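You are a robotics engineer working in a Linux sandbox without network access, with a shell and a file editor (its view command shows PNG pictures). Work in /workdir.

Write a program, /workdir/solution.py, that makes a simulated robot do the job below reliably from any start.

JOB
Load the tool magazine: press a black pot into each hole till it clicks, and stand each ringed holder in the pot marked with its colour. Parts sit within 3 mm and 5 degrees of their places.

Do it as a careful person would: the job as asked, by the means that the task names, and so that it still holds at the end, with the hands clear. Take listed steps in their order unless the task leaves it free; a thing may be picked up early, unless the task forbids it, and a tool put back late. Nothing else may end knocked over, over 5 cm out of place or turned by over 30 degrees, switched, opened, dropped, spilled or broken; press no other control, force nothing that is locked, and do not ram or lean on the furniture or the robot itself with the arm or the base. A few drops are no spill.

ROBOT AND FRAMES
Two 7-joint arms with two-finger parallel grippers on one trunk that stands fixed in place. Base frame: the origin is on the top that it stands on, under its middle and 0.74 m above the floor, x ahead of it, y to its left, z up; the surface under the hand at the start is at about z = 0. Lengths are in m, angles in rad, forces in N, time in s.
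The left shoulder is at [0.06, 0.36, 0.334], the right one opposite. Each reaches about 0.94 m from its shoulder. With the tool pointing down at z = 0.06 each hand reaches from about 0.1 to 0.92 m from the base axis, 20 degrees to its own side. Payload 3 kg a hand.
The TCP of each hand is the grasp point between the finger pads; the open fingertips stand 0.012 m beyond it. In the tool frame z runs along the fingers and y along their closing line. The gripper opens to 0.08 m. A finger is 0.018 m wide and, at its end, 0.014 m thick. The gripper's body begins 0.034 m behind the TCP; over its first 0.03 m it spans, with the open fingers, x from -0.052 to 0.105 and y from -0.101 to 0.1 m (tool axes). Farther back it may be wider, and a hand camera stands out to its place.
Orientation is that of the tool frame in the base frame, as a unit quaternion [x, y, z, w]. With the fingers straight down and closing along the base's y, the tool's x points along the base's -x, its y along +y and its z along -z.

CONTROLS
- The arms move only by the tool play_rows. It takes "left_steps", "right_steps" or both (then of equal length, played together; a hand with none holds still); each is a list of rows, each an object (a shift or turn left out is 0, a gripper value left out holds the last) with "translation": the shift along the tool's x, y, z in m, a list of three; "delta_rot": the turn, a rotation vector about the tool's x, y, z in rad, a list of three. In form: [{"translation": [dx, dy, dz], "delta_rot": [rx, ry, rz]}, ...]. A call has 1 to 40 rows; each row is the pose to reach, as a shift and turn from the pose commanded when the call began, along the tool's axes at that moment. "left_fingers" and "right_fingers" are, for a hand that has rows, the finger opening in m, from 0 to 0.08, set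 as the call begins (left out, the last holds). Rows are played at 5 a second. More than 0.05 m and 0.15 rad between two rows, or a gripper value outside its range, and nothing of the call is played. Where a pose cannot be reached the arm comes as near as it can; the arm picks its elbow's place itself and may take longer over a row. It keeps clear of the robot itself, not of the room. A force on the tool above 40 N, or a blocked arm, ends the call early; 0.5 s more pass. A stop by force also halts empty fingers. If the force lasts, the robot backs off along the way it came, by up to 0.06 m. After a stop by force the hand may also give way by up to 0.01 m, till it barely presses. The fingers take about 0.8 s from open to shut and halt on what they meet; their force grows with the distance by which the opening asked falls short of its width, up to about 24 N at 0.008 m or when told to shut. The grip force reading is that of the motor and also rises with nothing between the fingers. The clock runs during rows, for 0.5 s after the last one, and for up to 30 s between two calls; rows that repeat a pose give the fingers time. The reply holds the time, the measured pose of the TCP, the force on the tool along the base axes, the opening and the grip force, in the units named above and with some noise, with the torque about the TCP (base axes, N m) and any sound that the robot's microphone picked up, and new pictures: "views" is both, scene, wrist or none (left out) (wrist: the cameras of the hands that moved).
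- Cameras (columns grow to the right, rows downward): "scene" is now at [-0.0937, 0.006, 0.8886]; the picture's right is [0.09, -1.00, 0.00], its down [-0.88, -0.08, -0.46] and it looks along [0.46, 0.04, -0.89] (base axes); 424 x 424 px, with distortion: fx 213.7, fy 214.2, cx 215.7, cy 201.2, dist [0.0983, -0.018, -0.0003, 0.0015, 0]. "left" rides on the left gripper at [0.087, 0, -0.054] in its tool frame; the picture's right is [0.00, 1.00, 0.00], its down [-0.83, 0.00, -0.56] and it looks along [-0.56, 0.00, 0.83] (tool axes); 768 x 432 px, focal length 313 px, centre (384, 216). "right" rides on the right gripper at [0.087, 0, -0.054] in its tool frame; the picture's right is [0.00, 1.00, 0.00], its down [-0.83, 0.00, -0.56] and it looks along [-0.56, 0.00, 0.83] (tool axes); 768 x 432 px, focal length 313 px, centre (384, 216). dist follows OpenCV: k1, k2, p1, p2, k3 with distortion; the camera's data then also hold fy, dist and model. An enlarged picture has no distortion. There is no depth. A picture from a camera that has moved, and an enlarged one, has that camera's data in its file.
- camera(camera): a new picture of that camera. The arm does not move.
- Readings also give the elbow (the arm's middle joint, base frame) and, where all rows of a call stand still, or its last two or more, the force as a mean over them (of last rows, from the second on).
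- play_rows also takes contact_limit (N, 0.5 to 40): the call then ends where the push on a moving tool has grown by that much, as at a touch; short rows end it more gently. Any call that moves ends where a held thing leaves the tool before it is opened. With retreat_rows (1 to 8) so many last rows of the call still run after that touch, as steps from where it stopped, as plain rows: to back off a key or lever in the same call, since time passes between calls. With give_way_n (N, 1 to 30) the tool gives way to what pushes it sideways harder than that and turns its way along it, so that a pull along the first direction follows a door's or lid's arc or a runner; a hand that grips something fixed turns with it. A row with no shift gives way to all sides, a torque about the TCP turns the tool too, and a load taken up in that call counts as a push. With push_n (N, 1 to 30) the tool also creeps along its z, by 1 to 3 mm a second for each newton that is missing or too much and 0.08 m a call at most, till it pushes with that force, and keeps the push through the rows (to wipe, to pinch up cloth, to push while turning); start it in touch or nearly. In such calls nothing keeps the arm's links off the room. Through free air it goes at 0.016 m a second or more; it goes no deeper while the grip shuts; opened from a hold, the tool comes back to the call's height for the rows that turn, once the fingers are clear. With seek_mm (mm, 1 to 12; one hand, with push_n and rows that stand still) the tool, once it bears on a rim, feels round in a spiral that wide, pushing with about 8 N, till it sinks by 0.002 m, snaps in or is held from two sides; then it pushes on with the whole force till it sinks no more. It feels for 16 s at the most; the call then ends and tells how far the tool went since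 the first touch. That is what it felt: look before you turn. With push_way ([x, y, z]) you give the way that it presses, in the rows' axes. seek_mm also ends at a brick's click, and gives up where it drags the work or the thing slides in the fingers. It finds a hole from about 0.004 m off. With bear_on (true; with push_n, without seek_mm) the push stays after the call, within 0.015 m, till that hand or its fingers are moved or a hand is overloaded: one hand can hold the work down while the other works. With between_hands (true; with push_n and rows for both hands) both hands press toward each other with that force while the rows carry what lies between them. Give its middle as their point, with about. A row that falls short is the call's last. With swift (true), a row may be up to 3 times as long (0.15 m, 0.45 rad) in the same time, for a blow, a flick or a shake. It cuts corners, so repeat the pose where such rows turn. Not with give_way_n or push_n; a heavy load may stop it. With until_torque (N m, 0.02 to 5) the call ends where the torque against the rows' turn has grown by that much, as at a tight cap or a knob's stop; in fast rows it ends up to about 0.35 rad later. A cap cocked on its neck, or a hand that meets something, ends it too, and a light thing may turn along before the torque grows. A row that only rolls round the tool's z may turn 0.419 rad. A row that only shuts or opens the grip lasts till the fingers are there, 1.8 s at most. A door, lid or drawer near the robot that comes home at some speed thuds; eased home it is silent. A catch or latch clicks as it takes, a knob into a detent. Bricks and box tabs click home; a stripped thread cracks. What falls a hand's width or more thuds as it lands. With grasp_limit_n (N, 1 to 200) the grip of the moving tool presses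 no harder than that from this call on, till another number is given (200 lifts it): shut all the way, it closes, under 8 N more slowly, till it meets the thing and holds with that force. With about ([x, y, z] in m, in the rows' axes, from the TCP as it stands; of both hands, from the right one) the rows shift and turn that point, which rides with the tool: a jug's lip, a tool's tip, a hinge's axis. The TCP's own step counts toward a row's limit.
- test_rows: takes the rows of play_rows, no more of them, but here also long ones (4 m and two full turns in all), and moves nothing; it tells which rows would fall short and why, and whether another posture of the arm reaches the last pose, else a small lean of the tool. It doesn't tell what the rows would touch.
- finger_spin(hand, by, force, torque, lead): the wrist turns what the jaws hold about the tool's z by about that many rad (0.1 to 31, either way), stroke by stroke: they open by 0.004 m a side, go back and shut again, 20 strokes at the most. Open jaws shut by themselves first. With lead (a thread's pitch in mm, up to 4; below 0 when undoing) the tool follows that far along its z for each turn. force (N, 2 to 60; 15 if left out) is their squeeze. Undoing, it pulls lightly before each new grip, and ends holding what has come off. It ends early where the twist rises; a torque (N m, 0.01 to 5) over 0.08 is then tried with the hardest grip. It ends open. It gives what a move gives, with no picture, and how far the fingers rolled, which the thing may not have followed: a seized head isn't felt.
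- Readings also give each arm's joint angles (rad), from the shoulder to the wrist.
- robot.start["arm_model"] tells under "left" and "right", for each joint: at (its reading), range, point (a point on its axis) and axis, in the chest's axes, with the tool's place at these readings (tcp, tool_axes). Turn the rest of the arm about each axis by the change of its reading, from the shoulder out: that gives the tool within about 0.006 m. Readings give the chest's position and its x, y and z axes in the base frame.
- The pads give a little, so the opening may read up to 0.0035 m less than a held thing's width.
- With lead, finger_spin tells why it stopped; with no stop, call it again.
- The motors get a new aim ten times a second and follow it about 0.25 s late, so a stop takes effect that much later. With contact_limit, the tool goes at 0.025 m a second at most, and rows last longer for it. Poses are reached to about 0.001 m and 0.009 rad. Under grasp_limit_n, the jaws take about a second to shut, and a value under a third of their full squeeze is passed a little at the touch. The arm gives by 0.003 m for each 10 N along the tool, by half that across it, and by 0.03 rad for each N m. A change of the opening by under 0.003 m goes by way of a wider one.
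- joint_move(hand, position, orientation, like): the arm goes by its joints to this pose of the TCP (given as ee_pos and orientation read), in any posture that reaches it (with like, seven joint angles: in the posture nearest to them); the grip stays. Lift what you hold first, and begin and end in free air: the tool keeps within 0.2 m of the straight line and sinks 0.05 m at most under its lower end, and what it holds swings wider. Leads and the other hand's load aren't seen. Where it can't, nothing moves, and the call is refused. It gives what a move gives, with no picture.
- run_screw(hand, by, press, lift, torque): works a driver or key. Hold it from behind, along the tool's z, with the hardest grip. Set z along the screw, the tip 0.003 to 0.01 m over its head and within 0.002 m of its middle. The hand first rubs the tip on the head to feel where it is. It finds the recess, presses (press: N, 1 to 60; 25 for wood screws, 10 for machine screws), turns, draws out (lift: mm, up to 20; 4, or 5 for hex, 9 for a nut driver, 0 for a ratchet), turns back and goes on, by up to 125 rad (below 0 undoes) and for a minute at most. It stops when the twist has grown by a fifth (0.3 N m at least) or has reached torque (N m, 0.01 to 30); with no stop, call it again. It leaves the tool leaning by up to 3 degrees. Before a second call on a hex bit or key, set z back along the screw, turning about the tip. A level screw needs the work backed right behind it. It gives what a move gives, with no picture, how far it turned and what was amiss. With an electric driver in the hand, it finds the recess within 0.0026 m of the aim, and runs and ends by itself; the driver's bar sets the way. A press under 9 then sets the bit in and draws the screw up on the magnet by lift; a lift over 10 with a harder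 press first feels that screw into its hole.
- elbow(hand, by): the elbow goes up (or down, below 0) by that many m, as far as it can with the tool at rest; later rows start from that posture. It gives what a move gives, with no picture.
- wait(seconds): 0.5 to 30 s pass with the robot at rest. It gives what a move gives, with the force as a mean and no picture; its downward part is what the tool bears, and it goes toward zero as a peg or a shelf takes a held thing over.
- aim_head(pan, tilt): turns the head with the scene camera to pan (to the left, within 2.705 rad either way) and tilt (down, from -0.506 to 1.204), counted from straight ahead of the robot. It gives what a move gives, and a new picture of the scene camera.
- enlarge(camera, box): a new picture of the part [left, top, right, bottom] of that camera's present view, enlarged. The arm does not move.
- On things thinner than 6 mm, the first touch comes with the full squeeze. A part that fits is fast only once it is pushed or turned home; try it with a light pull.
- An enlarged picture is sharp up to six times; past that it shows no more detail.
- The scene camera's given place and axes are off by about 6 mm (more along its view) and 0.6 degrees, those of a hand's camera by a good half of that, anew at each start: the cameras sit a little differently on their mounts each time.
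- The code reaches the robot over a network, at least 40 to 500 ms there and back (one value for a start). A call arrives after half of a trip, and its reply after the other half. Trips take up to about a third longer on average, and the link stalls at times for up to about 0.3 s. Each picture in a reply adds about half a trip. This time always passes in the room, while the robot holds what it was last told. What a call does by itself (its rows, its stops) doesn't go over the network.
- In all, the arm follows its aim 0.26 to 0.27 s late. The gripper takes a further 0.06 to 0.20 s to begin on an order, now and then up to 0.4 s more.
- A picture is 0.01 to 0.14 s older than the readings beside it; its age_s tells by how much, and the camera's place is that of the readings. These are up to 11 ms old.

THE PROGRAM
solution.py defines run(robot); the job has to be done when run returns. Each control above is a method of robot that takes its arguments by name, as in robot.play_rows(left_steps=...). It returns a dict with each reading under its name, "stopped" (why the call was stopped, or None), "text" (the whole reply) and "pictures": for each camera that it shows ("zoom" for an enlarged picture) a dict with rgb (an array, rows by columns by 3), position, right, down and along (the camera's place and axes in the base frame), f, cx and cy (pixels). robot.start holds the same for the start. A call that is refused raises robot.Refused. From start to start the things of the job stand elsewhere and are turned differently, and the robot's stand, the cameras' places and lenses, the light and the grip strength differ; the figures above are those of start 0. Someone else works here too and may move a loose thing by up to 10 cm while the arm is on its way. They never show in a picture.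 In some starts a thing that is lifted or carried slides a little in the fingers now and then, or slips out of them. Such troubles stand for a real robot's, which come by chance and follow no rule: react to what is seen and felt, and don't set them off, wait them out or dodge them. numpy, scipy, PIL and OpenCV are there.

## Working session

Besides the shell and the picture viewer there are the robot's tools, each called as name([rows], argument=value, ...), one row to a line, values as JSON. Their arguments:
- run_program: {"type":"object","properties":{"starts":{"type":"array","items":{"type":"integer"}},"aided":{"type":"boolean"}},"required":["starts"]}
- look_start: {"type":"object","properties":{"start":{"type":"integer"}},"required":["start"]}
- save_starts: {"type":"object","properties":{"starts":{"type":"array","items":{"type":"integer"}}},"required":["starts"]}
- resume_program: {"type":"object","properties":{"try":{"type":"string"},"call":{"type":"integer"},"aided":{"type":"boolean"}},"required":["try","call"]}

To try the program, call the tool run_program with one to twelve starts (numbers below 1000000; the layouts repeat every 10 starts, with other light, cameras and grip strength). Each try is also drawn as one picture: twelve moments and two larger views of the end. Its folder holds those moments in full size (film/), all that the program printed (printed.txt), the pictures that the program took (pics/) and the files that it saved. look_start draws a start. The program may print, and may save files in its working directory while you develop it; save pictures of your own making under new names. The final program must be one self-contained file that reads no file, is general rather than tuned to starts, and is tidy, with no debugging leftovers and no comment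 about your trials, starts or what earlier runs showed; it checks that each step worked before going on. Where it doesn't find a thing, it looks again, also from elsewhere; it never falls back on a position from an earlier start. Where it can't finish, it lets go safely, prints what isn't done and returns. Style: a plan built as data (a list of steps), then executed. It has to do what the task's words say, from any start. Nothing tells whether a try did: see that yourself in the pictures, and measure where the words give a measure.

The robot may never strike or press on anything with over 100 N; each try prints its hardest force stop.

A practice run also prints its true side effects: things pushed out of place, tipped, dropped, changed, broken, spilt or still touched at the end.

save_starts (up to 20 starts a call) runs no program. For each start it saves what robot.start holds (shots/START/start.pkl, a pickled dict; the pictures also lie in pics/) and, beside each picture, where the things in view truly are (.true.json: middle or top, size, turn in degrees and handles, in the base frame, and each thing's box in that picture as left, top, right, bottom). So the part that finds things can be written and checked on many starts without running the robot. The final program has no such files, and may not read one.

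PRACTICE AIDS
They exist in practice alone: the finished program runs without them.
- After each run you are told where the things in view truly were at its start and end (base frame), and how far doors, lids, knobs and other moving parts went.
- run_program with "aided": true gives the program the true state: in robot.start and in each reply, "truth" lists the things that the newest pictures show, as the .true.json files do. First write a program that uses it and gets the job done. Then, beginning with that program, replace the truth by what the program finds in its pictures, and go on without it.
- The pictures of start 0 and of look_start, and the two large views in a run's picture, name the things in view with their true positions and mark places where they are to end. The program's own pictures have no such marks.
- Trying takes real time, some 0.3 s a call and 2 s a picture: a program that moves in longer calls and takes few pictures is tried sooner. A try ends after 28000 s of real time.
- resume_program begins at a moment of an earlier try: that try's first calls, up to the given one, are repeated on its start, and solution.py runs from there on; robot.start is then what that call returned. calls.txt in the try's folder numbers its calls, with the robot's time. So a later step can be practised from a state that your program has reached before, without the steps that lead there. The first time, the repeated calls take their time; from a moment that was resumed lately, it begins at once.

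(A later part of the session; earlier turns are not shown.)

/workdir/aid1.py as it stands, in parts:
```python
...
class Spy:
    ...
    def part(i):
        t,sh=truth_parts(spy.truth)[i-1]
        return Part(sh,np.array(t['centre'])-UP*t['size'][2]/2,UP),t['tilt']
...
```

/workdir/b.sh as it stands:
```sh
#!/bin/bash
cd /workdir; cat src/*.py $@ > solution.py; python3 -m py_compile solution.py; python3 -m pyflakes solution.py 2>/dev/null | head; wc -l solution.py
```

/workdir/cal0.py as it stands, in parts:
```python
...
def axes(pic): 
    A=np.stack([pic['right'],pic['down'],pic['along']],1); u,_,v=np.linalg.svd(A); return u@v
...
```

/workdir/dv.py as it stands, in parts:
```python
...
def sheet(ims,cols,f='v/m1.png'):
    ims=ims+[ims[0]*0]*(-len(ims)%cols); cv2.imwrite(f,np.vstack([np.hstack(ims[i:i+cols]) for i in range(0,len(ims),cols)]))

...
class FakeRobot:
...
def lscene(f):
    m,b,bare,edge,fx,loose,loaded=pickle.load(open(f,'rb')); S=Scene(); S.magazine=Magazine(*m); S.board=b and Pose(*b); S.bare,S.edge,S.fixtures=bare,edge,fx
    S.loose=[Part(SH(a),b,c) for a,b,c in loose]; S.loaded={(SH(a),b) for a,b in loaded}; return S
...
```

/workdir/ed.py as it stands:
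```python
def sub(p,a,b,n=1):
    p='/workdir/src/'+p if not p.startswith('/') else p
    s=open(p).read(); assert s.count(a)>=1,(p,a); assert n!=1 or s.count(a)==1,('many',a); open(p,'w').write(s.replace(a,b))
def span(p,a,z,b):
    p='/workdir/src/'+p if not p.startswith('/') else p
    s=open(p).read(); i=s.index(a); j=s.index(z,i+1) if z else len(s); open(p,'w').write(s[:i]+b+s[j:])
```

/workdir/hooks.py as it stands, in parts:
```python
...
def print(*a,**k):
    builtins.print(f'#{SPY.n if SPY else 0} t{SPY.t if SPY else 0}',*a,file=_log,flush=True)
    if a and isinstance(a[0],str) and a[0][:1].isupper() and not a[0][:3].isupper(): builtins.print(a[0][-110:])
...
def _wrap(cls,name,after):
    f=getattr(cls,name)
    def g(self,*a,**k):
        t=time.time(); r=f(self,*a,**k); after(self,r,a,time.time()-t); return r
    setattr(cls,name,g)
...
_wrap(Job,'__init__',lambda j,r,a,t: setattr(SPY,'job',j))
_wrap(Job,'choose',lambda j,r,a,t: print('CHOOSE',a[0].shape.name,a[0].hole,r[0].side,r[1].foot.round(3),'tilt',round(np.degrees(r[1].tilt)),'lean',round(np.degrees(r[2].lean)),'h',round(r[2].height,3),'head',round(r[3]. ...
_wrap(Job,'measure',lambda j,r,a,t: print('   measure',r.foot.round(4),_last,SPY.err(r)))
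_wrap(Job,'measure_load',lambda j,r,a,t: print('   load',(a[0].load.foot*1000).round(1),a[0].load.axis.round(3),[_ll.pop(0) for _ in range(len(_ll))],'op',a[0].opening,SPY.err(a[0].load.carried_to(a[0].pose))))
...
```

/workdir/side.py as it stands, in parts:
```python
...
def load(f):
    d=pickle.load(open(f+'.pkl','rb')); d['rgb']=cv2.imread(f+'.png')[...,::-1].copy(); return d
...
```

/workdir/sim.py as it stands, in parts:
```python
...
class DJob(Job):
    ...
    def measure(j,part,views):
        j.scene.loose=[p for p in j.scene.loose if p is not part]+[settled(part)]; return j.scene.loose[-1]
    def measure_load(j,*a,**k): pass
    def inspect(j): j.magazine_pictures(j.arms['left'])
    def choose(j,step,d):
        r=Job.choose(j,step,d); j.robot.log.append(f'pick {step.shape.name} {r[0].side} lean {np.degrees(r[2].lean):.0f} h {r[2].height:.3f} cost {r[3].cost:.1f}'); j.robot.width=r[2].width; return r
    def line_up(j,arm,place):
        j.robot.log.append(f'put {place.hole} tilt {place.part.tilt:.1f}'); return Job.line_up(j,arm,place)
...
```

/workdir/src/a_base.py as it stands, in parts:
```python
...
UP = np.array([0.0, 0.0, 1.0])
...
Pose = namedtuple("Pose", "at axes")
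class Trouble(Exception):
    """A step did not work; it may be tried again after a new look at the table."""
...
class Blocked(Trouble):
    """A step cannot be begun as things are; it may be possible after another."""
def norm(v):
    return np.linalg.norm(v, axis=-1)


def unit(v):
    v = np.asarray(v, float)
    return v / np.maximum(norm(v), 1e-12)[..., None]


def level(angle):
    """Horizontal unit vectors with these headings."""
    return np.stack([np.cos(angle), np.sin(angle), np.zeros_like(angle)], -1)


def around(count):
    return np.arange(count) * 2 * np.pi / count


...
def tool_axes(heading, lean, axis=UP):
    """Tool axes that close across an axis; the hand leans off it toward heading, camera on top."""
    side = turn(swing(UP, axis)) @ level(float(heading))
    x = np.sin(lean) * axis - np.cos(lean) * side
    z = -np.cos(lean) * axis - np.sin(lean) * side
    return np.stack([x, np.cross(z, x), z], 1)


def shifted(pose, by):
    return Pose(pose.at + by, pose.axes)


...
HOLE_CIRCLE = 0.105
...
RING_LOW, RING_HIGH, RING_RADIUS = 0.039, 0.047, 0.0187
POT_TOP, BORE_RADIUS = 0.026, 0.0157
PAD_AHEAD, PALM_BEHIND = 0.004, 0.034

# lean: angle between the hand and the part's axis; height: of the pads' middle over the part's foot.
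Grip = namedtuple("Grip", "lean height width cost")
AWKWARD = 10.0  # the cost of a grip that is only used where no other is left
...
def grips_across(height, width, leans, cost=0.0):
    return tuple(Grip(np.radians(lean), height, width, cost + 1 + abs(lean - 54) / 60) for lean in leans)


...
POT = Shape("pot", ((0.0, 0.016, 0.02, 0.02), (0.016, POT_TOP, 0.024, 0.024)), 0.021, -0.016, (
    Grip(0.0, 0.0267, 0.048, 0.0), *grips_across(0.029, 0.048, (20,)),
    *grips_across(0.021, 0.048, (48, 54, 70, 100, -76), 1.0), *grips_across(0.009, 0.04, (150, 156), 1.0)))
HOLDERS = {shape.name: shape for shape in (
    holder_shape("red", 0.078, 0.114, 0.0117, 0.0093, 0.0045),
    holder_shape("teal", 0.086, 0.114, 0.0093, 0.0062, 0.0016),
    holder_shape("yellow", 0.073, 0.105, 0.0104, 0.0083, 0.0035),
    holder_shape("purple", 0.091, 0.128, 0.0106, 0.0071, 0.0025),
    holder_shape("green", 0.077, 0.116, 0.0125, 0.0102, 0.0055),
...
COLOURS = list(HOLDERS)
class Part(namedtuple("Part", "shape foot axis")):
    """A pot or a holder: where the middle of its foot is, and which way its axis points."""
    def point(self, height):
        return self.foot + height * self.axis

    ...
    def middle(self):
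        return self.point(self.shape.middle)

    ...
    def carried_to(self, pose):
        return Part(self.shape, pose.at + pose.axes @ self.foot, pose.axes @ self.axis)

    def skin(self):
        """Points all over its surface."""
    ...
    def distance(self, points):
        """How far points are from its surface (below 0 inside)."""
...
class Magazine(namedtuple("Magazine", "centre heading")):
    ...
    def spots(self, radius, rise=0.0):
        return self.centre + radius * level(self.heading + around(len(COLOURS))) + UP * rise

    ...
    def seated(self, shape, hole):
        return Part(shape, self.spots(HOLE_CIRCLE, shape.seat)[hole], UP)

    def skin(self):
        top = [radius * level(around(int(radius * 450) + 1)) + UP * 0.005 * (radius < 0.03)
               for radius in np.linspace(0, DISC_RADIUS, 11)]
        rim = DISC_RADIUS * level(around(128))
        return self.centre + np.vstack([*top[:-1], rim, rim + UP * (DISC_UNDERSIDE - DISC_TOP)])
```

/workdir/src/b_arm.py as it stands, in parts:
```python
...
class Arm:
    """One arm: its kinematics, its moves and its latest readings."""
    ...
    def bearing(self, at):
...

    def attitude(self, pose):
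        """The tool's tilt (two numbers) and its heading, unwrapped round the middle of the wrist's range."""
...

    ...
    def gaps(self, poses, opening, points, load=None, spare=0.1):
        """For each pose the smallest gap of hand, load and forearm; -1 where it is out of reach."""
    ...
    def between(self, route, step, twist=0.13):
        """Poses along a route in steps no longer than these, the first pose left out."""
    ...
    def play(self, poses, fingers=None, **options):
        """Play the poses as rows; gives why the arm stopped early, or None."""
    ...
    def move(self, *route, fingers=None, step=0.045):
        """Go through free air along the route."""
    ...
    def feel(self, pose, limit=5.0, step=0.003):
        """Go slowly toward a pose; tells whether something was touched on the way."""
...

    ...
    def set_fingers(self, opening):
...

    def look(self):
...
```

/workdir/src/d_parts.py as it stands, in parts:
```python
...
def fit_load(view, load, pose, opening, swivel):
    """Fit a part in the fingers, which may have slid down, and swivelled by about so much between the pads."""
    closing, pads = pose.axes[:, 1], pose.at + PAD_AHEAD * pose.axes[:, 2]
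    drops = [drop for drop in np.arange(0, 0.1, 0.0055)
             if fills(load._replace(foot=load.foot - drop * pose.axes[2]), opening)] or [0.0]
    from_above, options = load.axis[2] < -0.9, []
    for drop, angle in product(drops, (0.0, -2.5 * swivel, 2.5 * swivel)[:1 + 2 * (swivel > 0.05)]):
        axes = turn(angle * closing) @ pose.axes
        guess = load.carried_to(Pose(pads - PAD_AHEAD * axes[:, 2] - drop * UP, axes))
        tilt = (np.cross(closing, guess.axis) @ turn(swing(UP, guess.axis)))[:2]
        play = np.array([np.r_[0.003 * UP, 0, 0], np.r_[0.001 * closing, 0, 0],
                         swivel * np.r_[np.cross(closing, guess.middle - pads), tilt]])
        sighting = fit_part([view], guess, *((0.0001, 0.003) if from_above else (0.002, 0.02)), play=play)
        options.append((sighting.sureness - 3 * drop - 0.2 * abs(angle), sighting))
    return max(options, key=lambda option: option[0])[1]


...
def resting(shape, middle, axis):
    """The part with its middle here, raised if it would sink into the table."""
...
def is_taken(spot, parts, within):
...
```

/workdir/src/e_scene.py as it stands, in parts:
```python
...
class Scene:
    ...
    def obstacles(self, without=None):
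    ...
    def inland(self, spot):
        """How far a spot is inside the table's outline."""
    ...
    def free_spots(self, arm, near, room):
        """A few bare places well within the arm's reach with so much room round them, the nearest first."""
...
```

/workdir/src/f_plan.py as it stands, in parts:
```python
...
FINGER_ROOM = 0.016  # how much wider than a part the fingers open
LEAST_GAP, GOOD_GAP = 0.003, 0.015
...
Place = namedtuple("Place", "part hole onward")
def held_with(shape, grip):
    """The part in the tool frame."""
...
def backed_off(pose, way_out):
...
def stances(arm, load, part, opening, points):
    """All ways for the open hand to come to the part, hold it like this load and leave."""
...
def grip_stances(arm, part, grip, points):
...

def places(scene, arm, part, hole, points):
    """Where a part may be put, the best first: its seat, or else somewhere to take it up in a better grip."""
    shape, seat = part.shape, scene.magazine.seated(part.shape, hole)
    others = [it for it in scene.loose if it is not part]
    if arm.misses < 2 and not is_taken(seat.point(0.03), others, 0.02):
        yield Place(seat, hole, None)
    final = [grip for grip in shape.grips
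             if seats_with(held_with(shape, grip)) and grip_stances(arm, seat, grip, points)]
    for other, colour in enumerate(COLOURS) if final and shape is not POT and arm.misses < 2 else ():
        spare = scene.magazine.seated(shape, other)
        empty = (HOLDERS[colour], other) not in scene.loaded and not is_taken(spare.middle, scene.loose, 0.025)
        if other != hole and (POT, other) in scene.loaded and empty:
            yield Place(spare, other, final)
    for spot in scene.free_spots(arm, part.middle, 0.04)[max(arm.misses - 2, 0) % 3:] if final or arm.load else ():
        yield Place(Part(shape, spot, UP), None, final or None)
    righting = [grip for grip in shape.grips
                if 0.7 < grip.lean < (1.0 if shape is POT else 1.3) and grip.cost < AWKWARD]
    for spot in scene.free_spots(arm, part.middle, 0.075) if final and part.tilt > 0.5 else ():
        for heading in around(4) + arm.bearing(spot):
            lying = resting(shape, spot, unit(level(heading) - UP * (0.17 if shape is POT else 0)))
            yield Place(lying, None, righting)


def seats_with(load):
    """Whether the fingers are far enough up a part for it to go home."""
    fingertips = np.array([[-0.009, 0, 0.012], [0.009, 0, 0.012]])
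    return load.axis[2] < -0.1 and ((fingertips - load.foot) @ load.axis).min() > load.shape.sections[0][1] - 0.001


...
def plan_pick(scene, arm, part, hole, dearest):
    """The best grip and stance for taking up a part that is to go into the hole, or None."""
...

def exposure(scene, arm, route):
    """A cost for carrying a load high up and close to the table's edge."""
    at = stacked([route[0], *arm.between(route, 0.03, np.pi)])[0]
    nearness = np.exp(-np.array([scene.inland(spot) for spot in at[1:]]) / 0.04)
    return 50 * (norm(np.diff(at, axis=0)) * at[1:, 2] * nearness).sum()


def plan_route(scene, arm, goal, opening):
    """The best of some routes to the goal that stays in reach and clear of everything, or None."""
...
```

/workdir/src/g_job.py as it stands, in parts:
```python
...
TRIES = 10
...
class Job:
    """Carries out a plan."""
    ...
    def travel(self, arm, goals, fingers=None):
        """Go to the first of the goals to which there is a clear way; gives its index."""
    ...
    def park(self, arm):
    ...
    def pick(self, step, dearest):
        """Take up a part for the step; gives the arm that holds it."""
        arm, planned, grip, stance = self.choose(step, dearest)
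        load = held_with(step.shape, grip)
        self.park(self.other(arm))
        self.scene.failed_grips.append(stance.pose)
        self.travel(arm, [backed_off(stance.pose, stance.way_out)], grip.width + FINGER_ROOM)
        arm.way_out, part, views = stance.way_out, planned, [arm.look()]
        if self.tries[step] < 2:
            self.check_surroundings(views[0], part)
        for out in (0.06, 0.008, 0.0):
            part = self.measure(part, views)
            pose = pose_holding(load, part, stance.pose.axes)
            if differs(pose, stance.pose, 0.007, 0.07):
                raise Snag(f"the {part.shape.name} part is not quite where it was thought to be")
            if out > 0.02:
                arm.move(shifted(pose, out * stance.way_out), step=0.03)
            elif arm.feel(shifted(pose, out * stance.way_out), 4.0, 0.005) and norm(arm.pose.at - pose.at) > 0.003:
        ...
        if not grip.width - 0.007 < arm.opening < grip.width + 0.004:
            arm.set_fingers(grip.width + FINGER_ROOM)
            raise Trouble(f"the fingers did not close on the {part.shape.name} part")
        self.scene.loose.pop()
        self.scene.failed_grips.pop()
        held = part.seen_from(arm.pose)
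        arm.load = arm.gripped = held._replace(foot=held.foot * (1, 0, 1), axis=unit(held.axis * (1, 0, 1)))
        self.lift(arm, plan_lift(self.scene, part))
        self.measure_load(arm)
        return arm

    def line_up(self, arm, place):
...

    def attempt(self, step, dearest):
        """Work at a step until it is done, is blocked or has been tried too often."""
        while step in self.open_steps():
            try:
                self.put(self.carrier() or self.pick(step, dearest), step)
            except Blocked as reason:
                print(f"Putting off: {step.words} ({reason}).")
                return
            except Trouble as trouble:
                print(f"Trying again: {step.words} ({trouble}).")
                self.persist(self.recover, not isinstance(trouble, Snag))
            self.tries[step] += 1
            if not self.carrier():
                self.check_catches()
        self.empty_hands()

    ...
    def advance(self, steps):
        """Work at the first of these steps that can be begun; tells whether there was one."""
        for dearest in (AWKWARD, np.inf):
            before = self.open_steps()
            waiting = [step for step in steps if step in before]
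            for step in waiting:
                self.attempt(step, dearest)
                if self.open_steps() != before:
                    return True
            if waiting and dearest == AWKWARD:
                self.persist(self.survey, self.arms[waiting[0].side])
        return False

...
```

```bash
cd /workdir; export OMP_NUM_THREADS=1 OPENBLAS_NUM_THREADS=1; cat > fz.py <<'E'
exec(open('/workdir/dv.py').read())
RUNS={0:'014_start20',1:'011_start1',2:'011_start2',3:'014_start33',4:'012_start24',5:'014_start25',6:'014_start36',7:'012_start27',8:'014_start28',9:'014_start29'}
def fall(S,part,rng,pts):
    """where a dropped part comes to lie; None = off the table"""
    from scipy.spatial import cKDTree
    for i in range(200):
        c=part.middle+np.r_[rng.normal(size=2)*.03,0]; ax=level(rng.uniform(0,6.3)); roll=rng.normal()*.07
        if part.shape is POT:
            if rng.random()<.5: ax=-UP; roll=0
            else: ax=unit(ax+.25*UP); roll*=.3
        def at(c):
            p=resting(part.shape,np.r_[c[:2],0],ax); p=p._replace(foot=p.foot-UP*p.skin()[:,2].min())
            onrack=norm((S.fixtures-np.r_[c[:2],.022])).min()<.007; r=norm((c-S.magazine.centre)[:2])
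            for z in ((.044,.049,.054) if r<.142 else (.022,) if onrack else (0,)):
                q=p._replace(foot=p.foot+UP*z)
                if q.distance(pts).min()>-.0005 and not(part.shape is POT and .13<r<.157): return q
        p=at(c)
        if p is None: continue
        d=np.cross(UP,ax)*np.sign(roll)
        for s in np.arange(0,abs(roll),.003):
            q=at(c+s*d)
            if q is None and p.skin()[:,2].min()>.01:
                q=at(c+(s+.026)*d)
                if q is not None and q.middle[2]<p.middle[2]-.015: c=c+.026*d
                else: q=None
            if q is None or q.middle[2]>p.middle[2]+.001: break
            p=q
        return p if S.inland(p.middle)>0 else None
def case(seed):
    rng=np.random.default_rng(seed); L=seed%10; S=lscene(sorted(glob.glob(f'/workdir/runs/{RUNS[L]}/scene*.pk'))[0]); M=S.magazine
    S.loaded={(POT,h) for h in range(9)}; order=np.argsort(M.spots(HOLE_CIRCLE)[:,1]); k=rng.integers(9)
    S.loaded|={(HOLDERS[COLOURS[h]],h) for h in order[:k]}; hole=order[k]
    src=[p for p in S.loose if p.shape.name==COLOURS[hole]][0]; S.loose=[p for p in S.loose if p.shape.name in [COLOURS[h] for h in order[k+1:]]]
    u=np.clip(rng.uniform(-.15,1),0,1); c=src.foot+u*(M.seated(src.shape,hole).foot-src.foot)
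    p=fall(S,Part(src.shape,c,UP),rng,S.obstacles())
    if p: S.loose.append(p)
    return L,S,p,hole
E
cat > t26.py <<'E'
exec(open('/workdir/fz.py').read())
def one(seed):
    L,S,p,hole=case(seed)
    if p is None: return seed,'off'
    arms=[Arm(FakeRobot(L),s) for s in('left','right')]; pts=S.obstacles(without=p); sh=p.shape
    def ok(grips,pts,dz=0,room=FINGER_ROOM):
        for a in arms:
            for g in grips:
                l=held_with(sh,g); l=l._replace(foot=l.foot+UP*dz)
                if stances(a,l,p,g.width+room,pts): return True
        return False
    G=sh.grips[1:]
    if ok(G,pts): return seed,'ok'
    top=sh.sections[-1][1]; C=grips_across(top-.012,2*sh.sections[-1][2],(45,70,90,115,-90,-60))
    r=[]
    if ok(G,pts,.005,.009): r.append('shallow')
    if ok(C,pts,.005,.012): r.append('cutter')
    S.loose=[p]
    if ok(G,S.obstacles(without=p)): r.append('noloose')
    S.loaded={x for x in S.loaded if x[0] is POT}
    if ok(G,S.obstacles(without=p)): r.append('noseated')
    return seed,('disc ' if p.middle[2]>.055 else 'table ')+' '.join(r)
from multiprocessing import Pool
with Pool(2) as P: R=P.map(one,range(300))
for k,n in Counter(r for s,r in R).most_common(): print(n,k,[s for s,r in R if r==k][:6])
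E
time python3 t26.py
```

```text
256 ok [0, 1, 2, 4, 5, 6]
13 off [3, 22, 31, 38, 67, 80]
8 table  [85, 106, 120, 158, 159, 190]
4 table shallow [72, 84, 168, 184]
3 table shallow cutter [17, 161, 177]
3 table cutter [83, 146, 279]
3 table noloose noseated [139, 149, 211]
3 table cutter noloose noseated [164, 199, 272]
2 table shallow cutter noloose noseated [21, 277]
2 disc shallow cutter noseated [96, 181]
2 disc cutter noseated [218, 243]
1 disc noseated [271]
real	0m43.143s
user	1m18.056s
sys	0m0.650s
```

```bash
cd /workdir; cat > t27.py <<'E'
exec(open('/workdir/fz.py').read())
ims=[]
for seed in map(int,sys.argv[1:]):
    L,S,p,hole=case(seed); im=np.zeros((240,240,3),np.uint8); pts=S.obstacles(without=p)
    f=lambda q:(int(120-(q[1]-p.middle[1])*600),int(120-(q[0]-p.middle[0])*600))
    for q in pts[np.argsort(pts[:,2])]: cv2.circle(im,f(q),1,(200,int(min(255,q[2]*2000)),60),-1)
    for q in p.skin(): cv2.circle(im,f(q),1,(0,0,255),-1)
    cv2.putText(im,f'{seed} {p.middle.round(2)}',(2,12),0,.4,(255,255,255)); ims.append(im)
sheet(ims,4)
E
python3 t27.py 85 106 120 158 159 190 72 84 168 83 146 17; grep -h "slipped" runs/01[0-4]_*/log.txt | grep -o "the [a-z]* part slipped" | sort | uniq -c
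```

```text
      2 the green part slipped
      5 the pot part slipped
      1 the purple part slipped
      4 the white part slipped
      1 the yellow part slipped
```

View /workdir/v/m1.png

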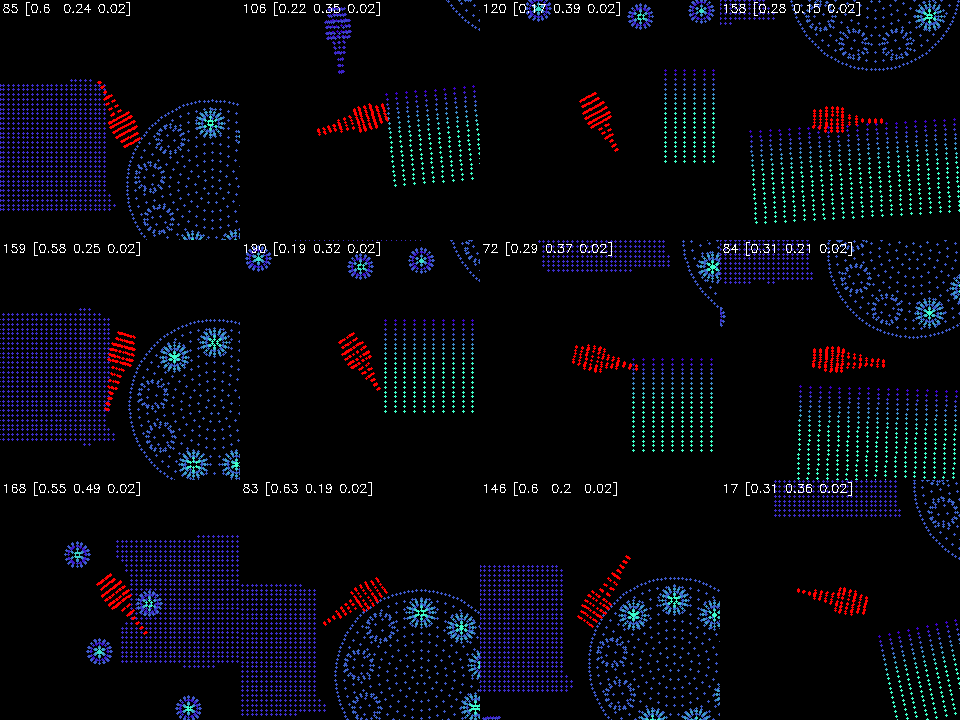

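```bash
cd /workdir; export OMP_NUM_THREADS=1 OPENBLAS_NUM_THREADS=1; python3 - <<'E'
from ed import *
span('f_plan.py','def places(','def seats_with','''def places(scene, arm, part, hole, points):
    """Where a part may be put, the best first: its seat, or else somewhere to take it up in a better grip."""
    shape, seat = part.shape, scene.magazine.seated(part.shape, hole)
    vacant = not is_taken(seat.point(0.03), [it for it in scene.loose if it is not part], 0.02)
    if vacant and arm.misses < 2:
        yield Place(seat, hole, None)
    final = [grip for grip in shape.grips
             if vacant and seats_with(held_with(shape, grip)) and grip_stances(arm, seat, grip, points)]
    for other, colour in enumerate(COLOURS) if final and shape is not POT and arm.misses < 2 else ():
        spare = scene.magazine.seated(shape, other)
        empty = (HOLDERS[colour], other) not in scene.loaded and not is_taken(spare.middle, scene.loose, 0.025)
        if other != hole and (POT, other) in scene.loaded and empty:
            yield Place(spare, other, final)
    for spot in scene.free_spots(arm, part.middle, 0.04)[max(arm.misses - 2, 0) % 3:] if final or arm.load else ():
        yield Place(Part(shape, spot, UP), None, final or None)
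    slope = 0.0 if shape is not POT else POT_SLOPE if part.tilt < 2.5 else -0.17
    righting = [grip for grip in shape.grips if 0.7 < grip.lean < 1.25 - slope and grip.cost < AWKWARD]
    for room in (0.075, 0.05) if final and part.tilt > 0.5 else ():
        for spot in scene.free_spots(arm, part.middle, room):
            for heading in around(6) + arm.bearing(spot):
                yield Place(resting(shape, spot, unit(level(heading) + slope * UP)), None, righting)


''')
sub('a_base.py','''POT_TOP, BORE_RADIUS = 0.026, 0.0157
''','''POT_TOP, BORE_RADIUS = 0.026, 0.0157
POT_SLOPE = 0.25  # of the axis of a pot that lies on its side
''')
sub('f_plan.py','''def exposure(''','''def plan_drag(scene, arm, part):
    """How to pull a part under the shut fingertips to where it can be gripped: a stance and a shift, or None."""
    points, skin = scene.obstacles(without=part), part.skin()
    grips = [grip for grip in part.shape.grips if grip.lean or part.tilt < 0.5]
    if any(grip_stances(arm, part, grip, points) for grip in grips):
        return None
    top = Part(part.shape, skin[skin[:, 2] > skin[:, 2].max() - 0.0015].mean(0), UP)
    touches = [stance for lean in (0.0, 0.3, -0.3, 0.6) for stance in stances(
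        arm, held_with(part.shape, Grip(lean, 0, 0, 0))._replace(foot=FINGERTIP * (-np.sign(lean), 0, 1)), top, 0.0, points)]
    lies = abs(part.axis[2]) < 0.9
    wanted = np.minimum(part.distance(points) - 0.004, 0.0)
    for length, heading in product((0.03, 0.06, 0.1, 0.15), np.arctan2(*part.axis[1::-1]) + around(2 if lies else 8)):
        way = np.outer(np.arange(0.005, length + 0.001, 0.005), level(heading))
        moved = part._replace(foot=part.foot + way[-1])
        if (scene.inland(moved.middle) > 0.035 and all((part.distance(points - shift) > wanted).all() for shift in way)
                and any(grip_stances(arm, moved, grip, points) for grip in grips)):
            for touch in touches:
                if arm.gaps([shifted(touch.pose, shift) for shift in way], 0.0, points).min() > LEAST_GAP:
                    return touch, way[-1]
    return None


def exposure(''')
sub('a_base.py','''PAD_AHEAD, PALM_BEHIND = 0.004, 0.034
''','''PAD_AHEAD, PALM_BEHIND = 0.004, 0.034
FINGERTIP = np.array([0.009, 0.0, 0.012])  # a corner of it in the tool frame
''')
sub('f_plan.py','np.array([[-0.009, 0, 0.012], [0.009, 0, 0.012]])','FINGERTIP * [(1, 1, 1), (-1, 1, 1)]')
E
cat > t28.py <<'E'
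exec(open('/workdir/fz.py').read())
def one(seed):
    L,S,p,hole=case(seed)
    if p is None: return seed,'off'
    arms=[Arm(FakeRobot(L),s) for s in('left','right')]
    for tag in ('','later '):
        for a in arms:
            if plan_pick(S,a,p,hole,99): return seed,tag+'ok'
        S.loose=[p]
    t=time.time()
    for a in arms:
        if plan_drag(S,a,p): return seed,'drag'
    pts=S.obstacles(without=p)
    return seed,'noplace' if any(grip_stances(a,p,g,pts) for a in arms for g in p.shape.grips) else 'stuck'
from multiprocessing import Pool
with Pool(2) as P: R=P.map(one,range(300))
for k,n in Counter(r for s,r in R).most_common(): print(n,k,[s for s,r in R if r==k][:14])
E
time python3 t28.py
```

```text
256 ok [0, 1, 2, 4, 5, 6, 7, 8, 9, 10, 11, 12, 13, 14]
13 off [3, 22, 31, 38, 67, 80, 111, 151, 178, 195, 239, 241, 286]
12 stuck [83, 85, 96, 106, 120, 158, 181, 190, 206, 218, 243, 290]
11 drag [17, 72, 84, 146, 159, 161, 168, 177, 184, 271, 279]
8 later ok [21, 139, 149, 164, 199, 211, 272, 277]
real	3m8.663s
user	6m11.337s
sys	0m0.637s
```

```bash
cd /workdir; export OMP_NUM_THREADS=1 OPENBLAS_NUM_THREADS=1; python3 - <<'E'
from ed import *
span('f_plan.py','def plan_drag(','def exposure(','''def plan_drag(scene, arm, part, dearest):
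    """How to pull a part under the shut fingertips to where it can be gripped: a stance and a shift, or None."""
    def can_be_gripped(it):
        return any(grip_stances(arm, it, grip, points) for grip in it.shape.grips if grip.cost < dearest)

    points, skin = scene.obstacles(without=part), part.skin()
    if np.ptp(skin[:, 2]) > 0.07 or can_be_gripped(part):
        return None
    crest = Part(part.shape, skin[skin[:, 2] > skin[:, 2].max() - 0.0015].mean(0), UP)
    tips = [Part(part.shape, FINGERTIP * (-np.sign(lean), 0, 1), np.array([np.sin(lean), 0, -np.cos(lean)]))
            for lean in (0.0, 0.3, -0.3, 0.6)]
    touches = sorted((it for tip in tips for it in stances(arm, tip, crest, 0.0, points)), key=lambda it: it.cost)
    wanted = np.minimum(part.distance(points) - 0.004, 0.0)
    drags = sorted(product((0.03, 0.06, 0.1, 0.15), around(8)), key=lambda it: it[0] * (1 + 1.5 * abs(np.sin(it[1]))))
    for length, angle in drags if touches else ():
        way = np.outer(np.arange(0.005, length + 0.001, 0.005), level(np.arctan2(*part.axis[1::-1]) + angle))
        moved = part._replace(foot=part.foot + way[-1])
        free = scene.inland(moved.middle) > 0.035 and all((part.distance(points - it) > wanted).all() for it in way)
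        for touch in touches if free and can_be_gripped(moved) else ():
            if arm.gaps([shifted(touch.pose, shift) for shift in way], 0.0, points).min() > LEAST_GAP:
                return touch, way[-1]
    return None


''')
span('g_job.py','    def choose(','        load = held_with(step.shape, grip)','''    def pick(self, step, insist):
        """Take up a part for the step, with insist by any means; gives the arm that holds it."""
        scene, own = self.scene, self.arms[step.side]
        seat = scene.magazine.seated(step.shape, step.hole)
        parts = sorted((it for it in scene.loose if it.shape is step.shape), key=lambda it: norm(it.foot - seat.foot))
        insist |= all(part.tilt > 0.5 and norm(part.middle - scene.magazine.centre) < 0.24 for part in parts)
        pairs = list(product((own, self.other(own))[:1 + insist], parts))
        for dearest in (AWKWARD, np.inf)[:1 + insist]:
            for arm, part in pairs:
                if choice := plan_pick(scene, arm, part, step.hole, dearest):
                    self.grasp(arm, part, *choice, wary=self.tries[step] < 2)
                    return arm
            for arm, part in pairs if insist and (self.tries[step] < TRIES / 2 or dearest > AWKWARD) else ():
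                if choice := plan_drag(scene, arm, part, dearest):
                    self.drag(arm, part, *choice)
                    raise Trouble("its part had to be pulled clear first")
        raise Blocked("there is no room for the hand" if parts else "its part was not found")

    def approach(self, arm, stance, fingers):
        """Go to where the way into a stance begins; gives a picture from there."""
        self.park(self.other(arm))
        self.travel(arm, [backed_off(stance.pose, stance.way_out)], fingers)
        arm.way_out = stance.way_out
        return arm.look()

    def drag(self, arm, planned, stance, shift):
        """Press lightly on a part and pull it along."""
        part = self.measure(planned, [self.approach(arm, stance, 0.05)])
        pose = shifted(stance.pose, part.middle - planned.middle)
        arm.move(shifted(pose, 0.02 * stance.way_out), fingers=0.0, step=0.02)
        if arm.feel(shifted(pose, -0.008 * stance.way_out), 4.0):
            arm.move(shifted(arm.aim, -0.002 * UP))
            arm.feel(shifted(arm.aim, shift), 15.0, 0.004)

    def grasp(self, arm, planned, grip, stance, wary):
        """Close in on a part, measuring it on the way, grip it and lift it."""
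''')
span('g_job.py','        load = held_with(step.shape, grip)','            self.check_surroundings','''        load = held_with(planned.shape, grip)
        self.scene.failed_grips.append(stance.pose)
        part, views = planned, [self.approach(arm, stance, grip.width + FINGER_ROOM)]
        if wary:
''')
sub('g_job.py','''        self.measure_load(arm)
        return arm
''','''        self.measure_load(arm)
''')
sub('g_job.py','def attempt(self, step, dearest):','def attempt(self, step, insist):')
sub('g_job.py','self.pick(step, dearest)','self.pick(step, insist)')
sub('g_job.py','''        for dearest in (AWKWARD, np.inf):
            before''','''        for insist in (False, True):
            before''')
sub('g_job.py','self.attempt(step, dearest)','self.attempt(step, insist)')
sub('g_job.py','if waiting and dearest == AWKWARD:','if waiting and not insist:')
sub('d_parts.py','product(drops, (0.0, -2.5 * swivel, 2.5 * swivel)[:1 + 2 * (swivel > 0.05)])','product(drops, 2.5 * swivel * np.arange(-3, 4) if swivel > 0.05 else [0.0])')
sub('d_parts.py','- 0.2 * abs(angle)','- 0.1 * np.sqrt(abs(angle))')
span('/workdir/sim.py','    def choose(','    def line_up','''    def grasp(j,arm,part,grip,st,wary):
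        j.robot.log.append(f'pick {part.shape.name} {arm.side} lean {np.degrees(grip.lean):.0f} h {grip.height:.3f} cost {st.cost:.1f}'); j.robot.width=grip.width; Job.grasp(j,arm,part,grip,st,wary)
    def drag(j,arm,part,st,shift):
        R=j.robot; R.log.append(f'drag {shift.round(2)}'); T=[p._replace(foot=p.foot+shift) if norm(p.foot-part.foot)<.003 else p for p in R.truth]; R.truth=[]
        try: Job.drag(j,arm,part,st,shift)
        finally: R.truth=T
''')
span('/workdir/hooks.py',"_wrap(Job,'choose'","_wrap(Job,'measure',",'''_g=Job.grasp
def _grasp(j,arm,p,g,st,wary):
    print('CHOOSE',p.shape.name,arm.side,p.foot.round(3),'tilt',round(np.degrees(p.tilt)),'lean',round(np.degrees(g.lean)),'h',round(g.height,3),'head',round(st.heading,2),'cost',round(st.cost,1)); _g(j,arm,p,g,st,wary)
Job.grasp=_grasp
_wrap(Job,'drag',lambda j,r,a,t: print('DRAG',a[1].middle.round(3),a[3].round(3),a[2].pose.axes[:,2].round(2),'F',a[0].force))
''')
E
(MODE=p timeout 560 python3 sim.py 0.25 '[1,2,3]' 2>&1 | cut -c1-500)
```

```text
(no output)
```

```bash
cd /workdir; export OMP_NUM_THREADS=1 OPENBLAS_NUM_THREADS=1; (MODE=h timeout 578 python3 sim.py 0.2 '[5,6,7]' 2>&1 | cut -c1-500)
```

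```text
0 5 [] 2 13 Counter({'d holder in its pot (its part had to be pulled clear first).': 1, 'r in its pot (the fingers did not close on the purple part).': 1}) []
6 5 [] 3 17 Counter({'d holder in its pot (its part had to be pulled clear first).': 1}) []
9 5 [] 6 19 Counter({'d holder in its pot (its part had to be pulled clear first).': 2}) []
0 6 ['green'] 5 15  [([0.368, 0.024, 0.064], [-1.0, 0.2, 0.0])]
3 6 [] 3 14 Counter({'d holder in its pot (its part had to be pulled clear first).': 1}) []
7 6 [] 3 14 Counter({'d holder in its pot (its part had to be pulled clear first).': 1}) []
6 7 [] 4 17 Counter({'d holder in its pot (its part had to be pulled clear first).': 1}) []
7 7 [] 3 13 Counter({'d holder in its pot (its part had to be pulled clear first).': 1}) []
runs 30 drops 67 failed 1
```

```bash
cd /workdir; for s in 1 2 3; do for L in 0 1 2 3 4 5 6 7 8 9; do f=sim/${L}_$s.txt; echo -n "${L}_$s $(date -r $f +%H:%M:%S) d$(grep -c DROP $f) p$(grep -c ^pick $f) g$(grep -c ^drag $f) o$(grep -c ^Putting $f) $(tail -1 $f | cut -c1-8) | "; done; echo; done
```

```text
0_1 15:49:46 d1 p10 g0 o0 put 8 ti | 1_1 15:49:51 d4 p13 g0 o0 put 8 ti | 2_1 15:50:08 d5 p18 g1 o0 put 8 ti | 3_1 15:50:01 d1 p10 g0 o0 put 8 ti | 4_1 15:50:10 d0 p9 g0 o0 put 8 ti | 5_1 15:50:23 d2 p12 g1 o0 put 8 ti | 6_1 15:50:25 d3 p14 g0 o0 put 8 ti | 7_1 15:51:00 d5 p13 g1 o4 Putting  | 8_1 15:51:11 d6 p16 g2 o4 Putting  | 9_1 15:51:15 d1 p12 g0 o0 put 8 ti | 
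0_2 15:51:37 d2 p10 g0 o4 Putting  | 1_2 15:51:43 d9 p20 g1 o0 put 8 ti | 2_2 15:52:16 d2 p11 g0 o4 Putting  | 3_2 15:51:58 d3 p13 g0 o0 put 8 ti | 4_2 15:52:34 d2 p12 g1 o4 Putting  | 5_2 15:55:23 d3 p9 g0 o12 Putting  | 6_2 15:52:57 d3 p16 g0 o0 put 8 ti | 7_2 15:53:07 d2 p11 g0 o0 put 8 ti | 8_2 15:53:22 d3 p14 g0 o0 put 8 ti | 9_2 15:54:06 d7 p17 g0 o4 Putting  | 
0_3 15:55:05 d2 p10 g1 o4 Putting  | 1_3 15:55:27 d4 p17 g0 o0 put 8 ti | 2_3 15:55:49 d2 p11 g0 o4 Putting  | 3_3 15:55:38 d1 p10 g0 o0 put 8 ti | 4_3 15:55:49 d2 p11 g0 o0 put 8 ti | 5_3 15:56:25 d4 p12 g1 o4 Putting  | 6_3 15:56:11 d7 p17 g1 o0 put 8 ti | 7_3 15:56:23 d3 p12 g0 o0 put 8 ti | 8_3 15:56:35 d2 p11 g0 o0 put 8 ti | 9_3 15:38:22 d7 p19 g0 o1 put 8 ti | 
```

```bash
cd /workdir; export OMP_NUM_THREADS=1; python3 t25.py 7_1 8_1 0_2 2_2 4_2 0_3 2_3 5_3; cat > t29.py <<'E'
exec(open('dv.py').read())
arm=Arm(FakeRobot(0),'right'); pts=np.zeros((0,3))
up=resting(POT,np.array([.45,-.25,0]),-UP)
for lean in (130,135,140,145,150,156,-150,-140,-130):
  for h in (.009,):
    g=grips_across(h,.04,(lean,))[0]
    print(lean,len(grip_stances(arm,up,g,pts)),[[len(grip_stances(arm,resting(POT,np.array([.5,-.25,0]),unit(level(a)+s*UP)),g,pts)) for a in around(6)] for s in(-.17,-.3)])
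E
python3 t29.py
```

```text
7_1 pot 3.1 [('l',[(150,9),(156,9)],4,4,False),('r',[(150,9),(156,9)],4,2,False)]
8_1 pot 3.1 [('l',[(156,9)],4,4,False),('r',[(150,9),(156,9)],4,2,False)]
0_2 pot 3.1 [('r',[(150,9),(156,9)],4,4,False)]
2_2 pot 3.1 []
4_2 pot 3.1 [('l',[(156,9)],4,4,False),('r',[(150,9),(156,9)],4,2,False)]
0_3 pot 3.1 [('r',[(150,9),(156,9)],4,4,False)]
2_3 pot 3.1 [('r',[(150,9),(156,9)],4,2,False)]
5_3 pot 3.1 [('l',[(156,9)],4,4,False),('r',[(150,9),(156,9)],4,1,False)]
130 0 [[0, 1, 3, 3, 3, 4], [1, 1, 4, 5, 4, 5]]
135 0 [[0, 1, 3, 3, 3, 3], [0, 1, 4, 5, 4, 4]]
140 0 [[0, 0, 3, 3, 4, 4], [0, 1, 4, 5, 4, 4]]
145 0 [[0, 0, 1, 0, 3, 3], [0, 0, 3, 3, 4, 4]]
150 18 [[0, 0, 0, 0, 2, 4], [0, 0, 2, 2, 4, 4]]
156 18 [[0, 0, 0, 0, 0, 0], [0, 0, 0, 0, 3, 4]]
-150 27 [[0, 0, 0, 0, 0, 0], [0, 0, 0, 0, 0, 0]]
-140 21 [[0, 0, 0, 0, 0, 0], [0, 3, 4, 5, 1, 0]]
-130 15 [[0, 2, 4, 3, 2, 0], [1, 2, 5, 5, 2, 0]]
```

```bash
cd /workdir; export OMP_NUM_THREADS=1 OPENBLAS_NUM_THREADS=1; python3 - <<'E'
from ed import *
sub('a_base.py','(150, 156)','(150, -135)')
span('f_plan.py','    slope = 0.0 if shape','    for room in','''    upside_down = shape is POT and part.tilt > 2.5
    slope = -0.33 if upside_down else POT_SLOPE * (shape is POT)
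    righting = [grip for grip in shape.grips if 0.7 < grip.lean < 1.25 - slope and grip.cost < AWKWARD]
''')
sub('f_plan.py','''                yield Place(resting(shape, spot, unit(level(heading) + slope * UP)), None, righting)
''','''                lying = resting(shape, spot, unit(level(heading) + slope * UP))
                yield Place(lying, None, None if upside_down else righting)
''')
E
(MODE=p timeout 560 python3 sim.py 0.25 '[2,3]' '[0,2,4,5,9]' 2>&1 | cut -c1-300)
cat > x2.py <<'E'


# experiment: let go of some loads on purpose to practise the recovery
_travel=Job.travel
_cnt=Counter(); _rng=np.random.default_rng(int(time.time()))
def _t(j,arm,goals,fingers=None):
    if arm.load:
        k='p' if arm.load.shape is POT else 'h'; _cnt[k]+=1
        if _cnt[k] in ((3,8) if k=='p' else (2,7)):
            route=plan_route(j.scene,arm,goals[0],arm.opening)
            if route:
                P=arm.between([arm.aim,*route],.03); P=[p for p in P[:max(2,int(len(P)*_rng.uniform(.3,.9)))]]
                if P[-1].at[0]<.6:
                    arm.play(P); up=shifted(arm.aim,.03*UP if k=='p' else 0*UP); hd=arm.attitude(up)[2]
                    for lean in ((1.3,1.1,.9) if k=='p' else (.55,.2)):
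                        T=Pose(up.at,tool_axes(hd,lean))
                        if arm.gaps([T],.06,j.scene.obstacles(),arm.load)[0]>.005 and arm.load.carried_to(T).tilt>.4: arm.move(up,T); break
                    print('LETGO',arm.load.shape.name,arm.pose.at.round(3),round(arm.load.carried_to(arm.pose).tilt,1))
                    arm.load=None; arm.set_fingers(.06); raise Trouble('dropped on purpose')
    return _travel(j,arm,goals,fingers)
Job.travel=_t
E
./b.sh hooks.py x2.py
```

```text
2 2 ['pot'] 2 11  [([0.623, 0.238, 0.005], [-0.0, -0.0, -1.0])]
0 3 [] 4 15 Counter({'hole till it clicks (its part had to be pulled clear first).': 1}) []
runs 10 drops 45 failed 1
1860 solution.py
```

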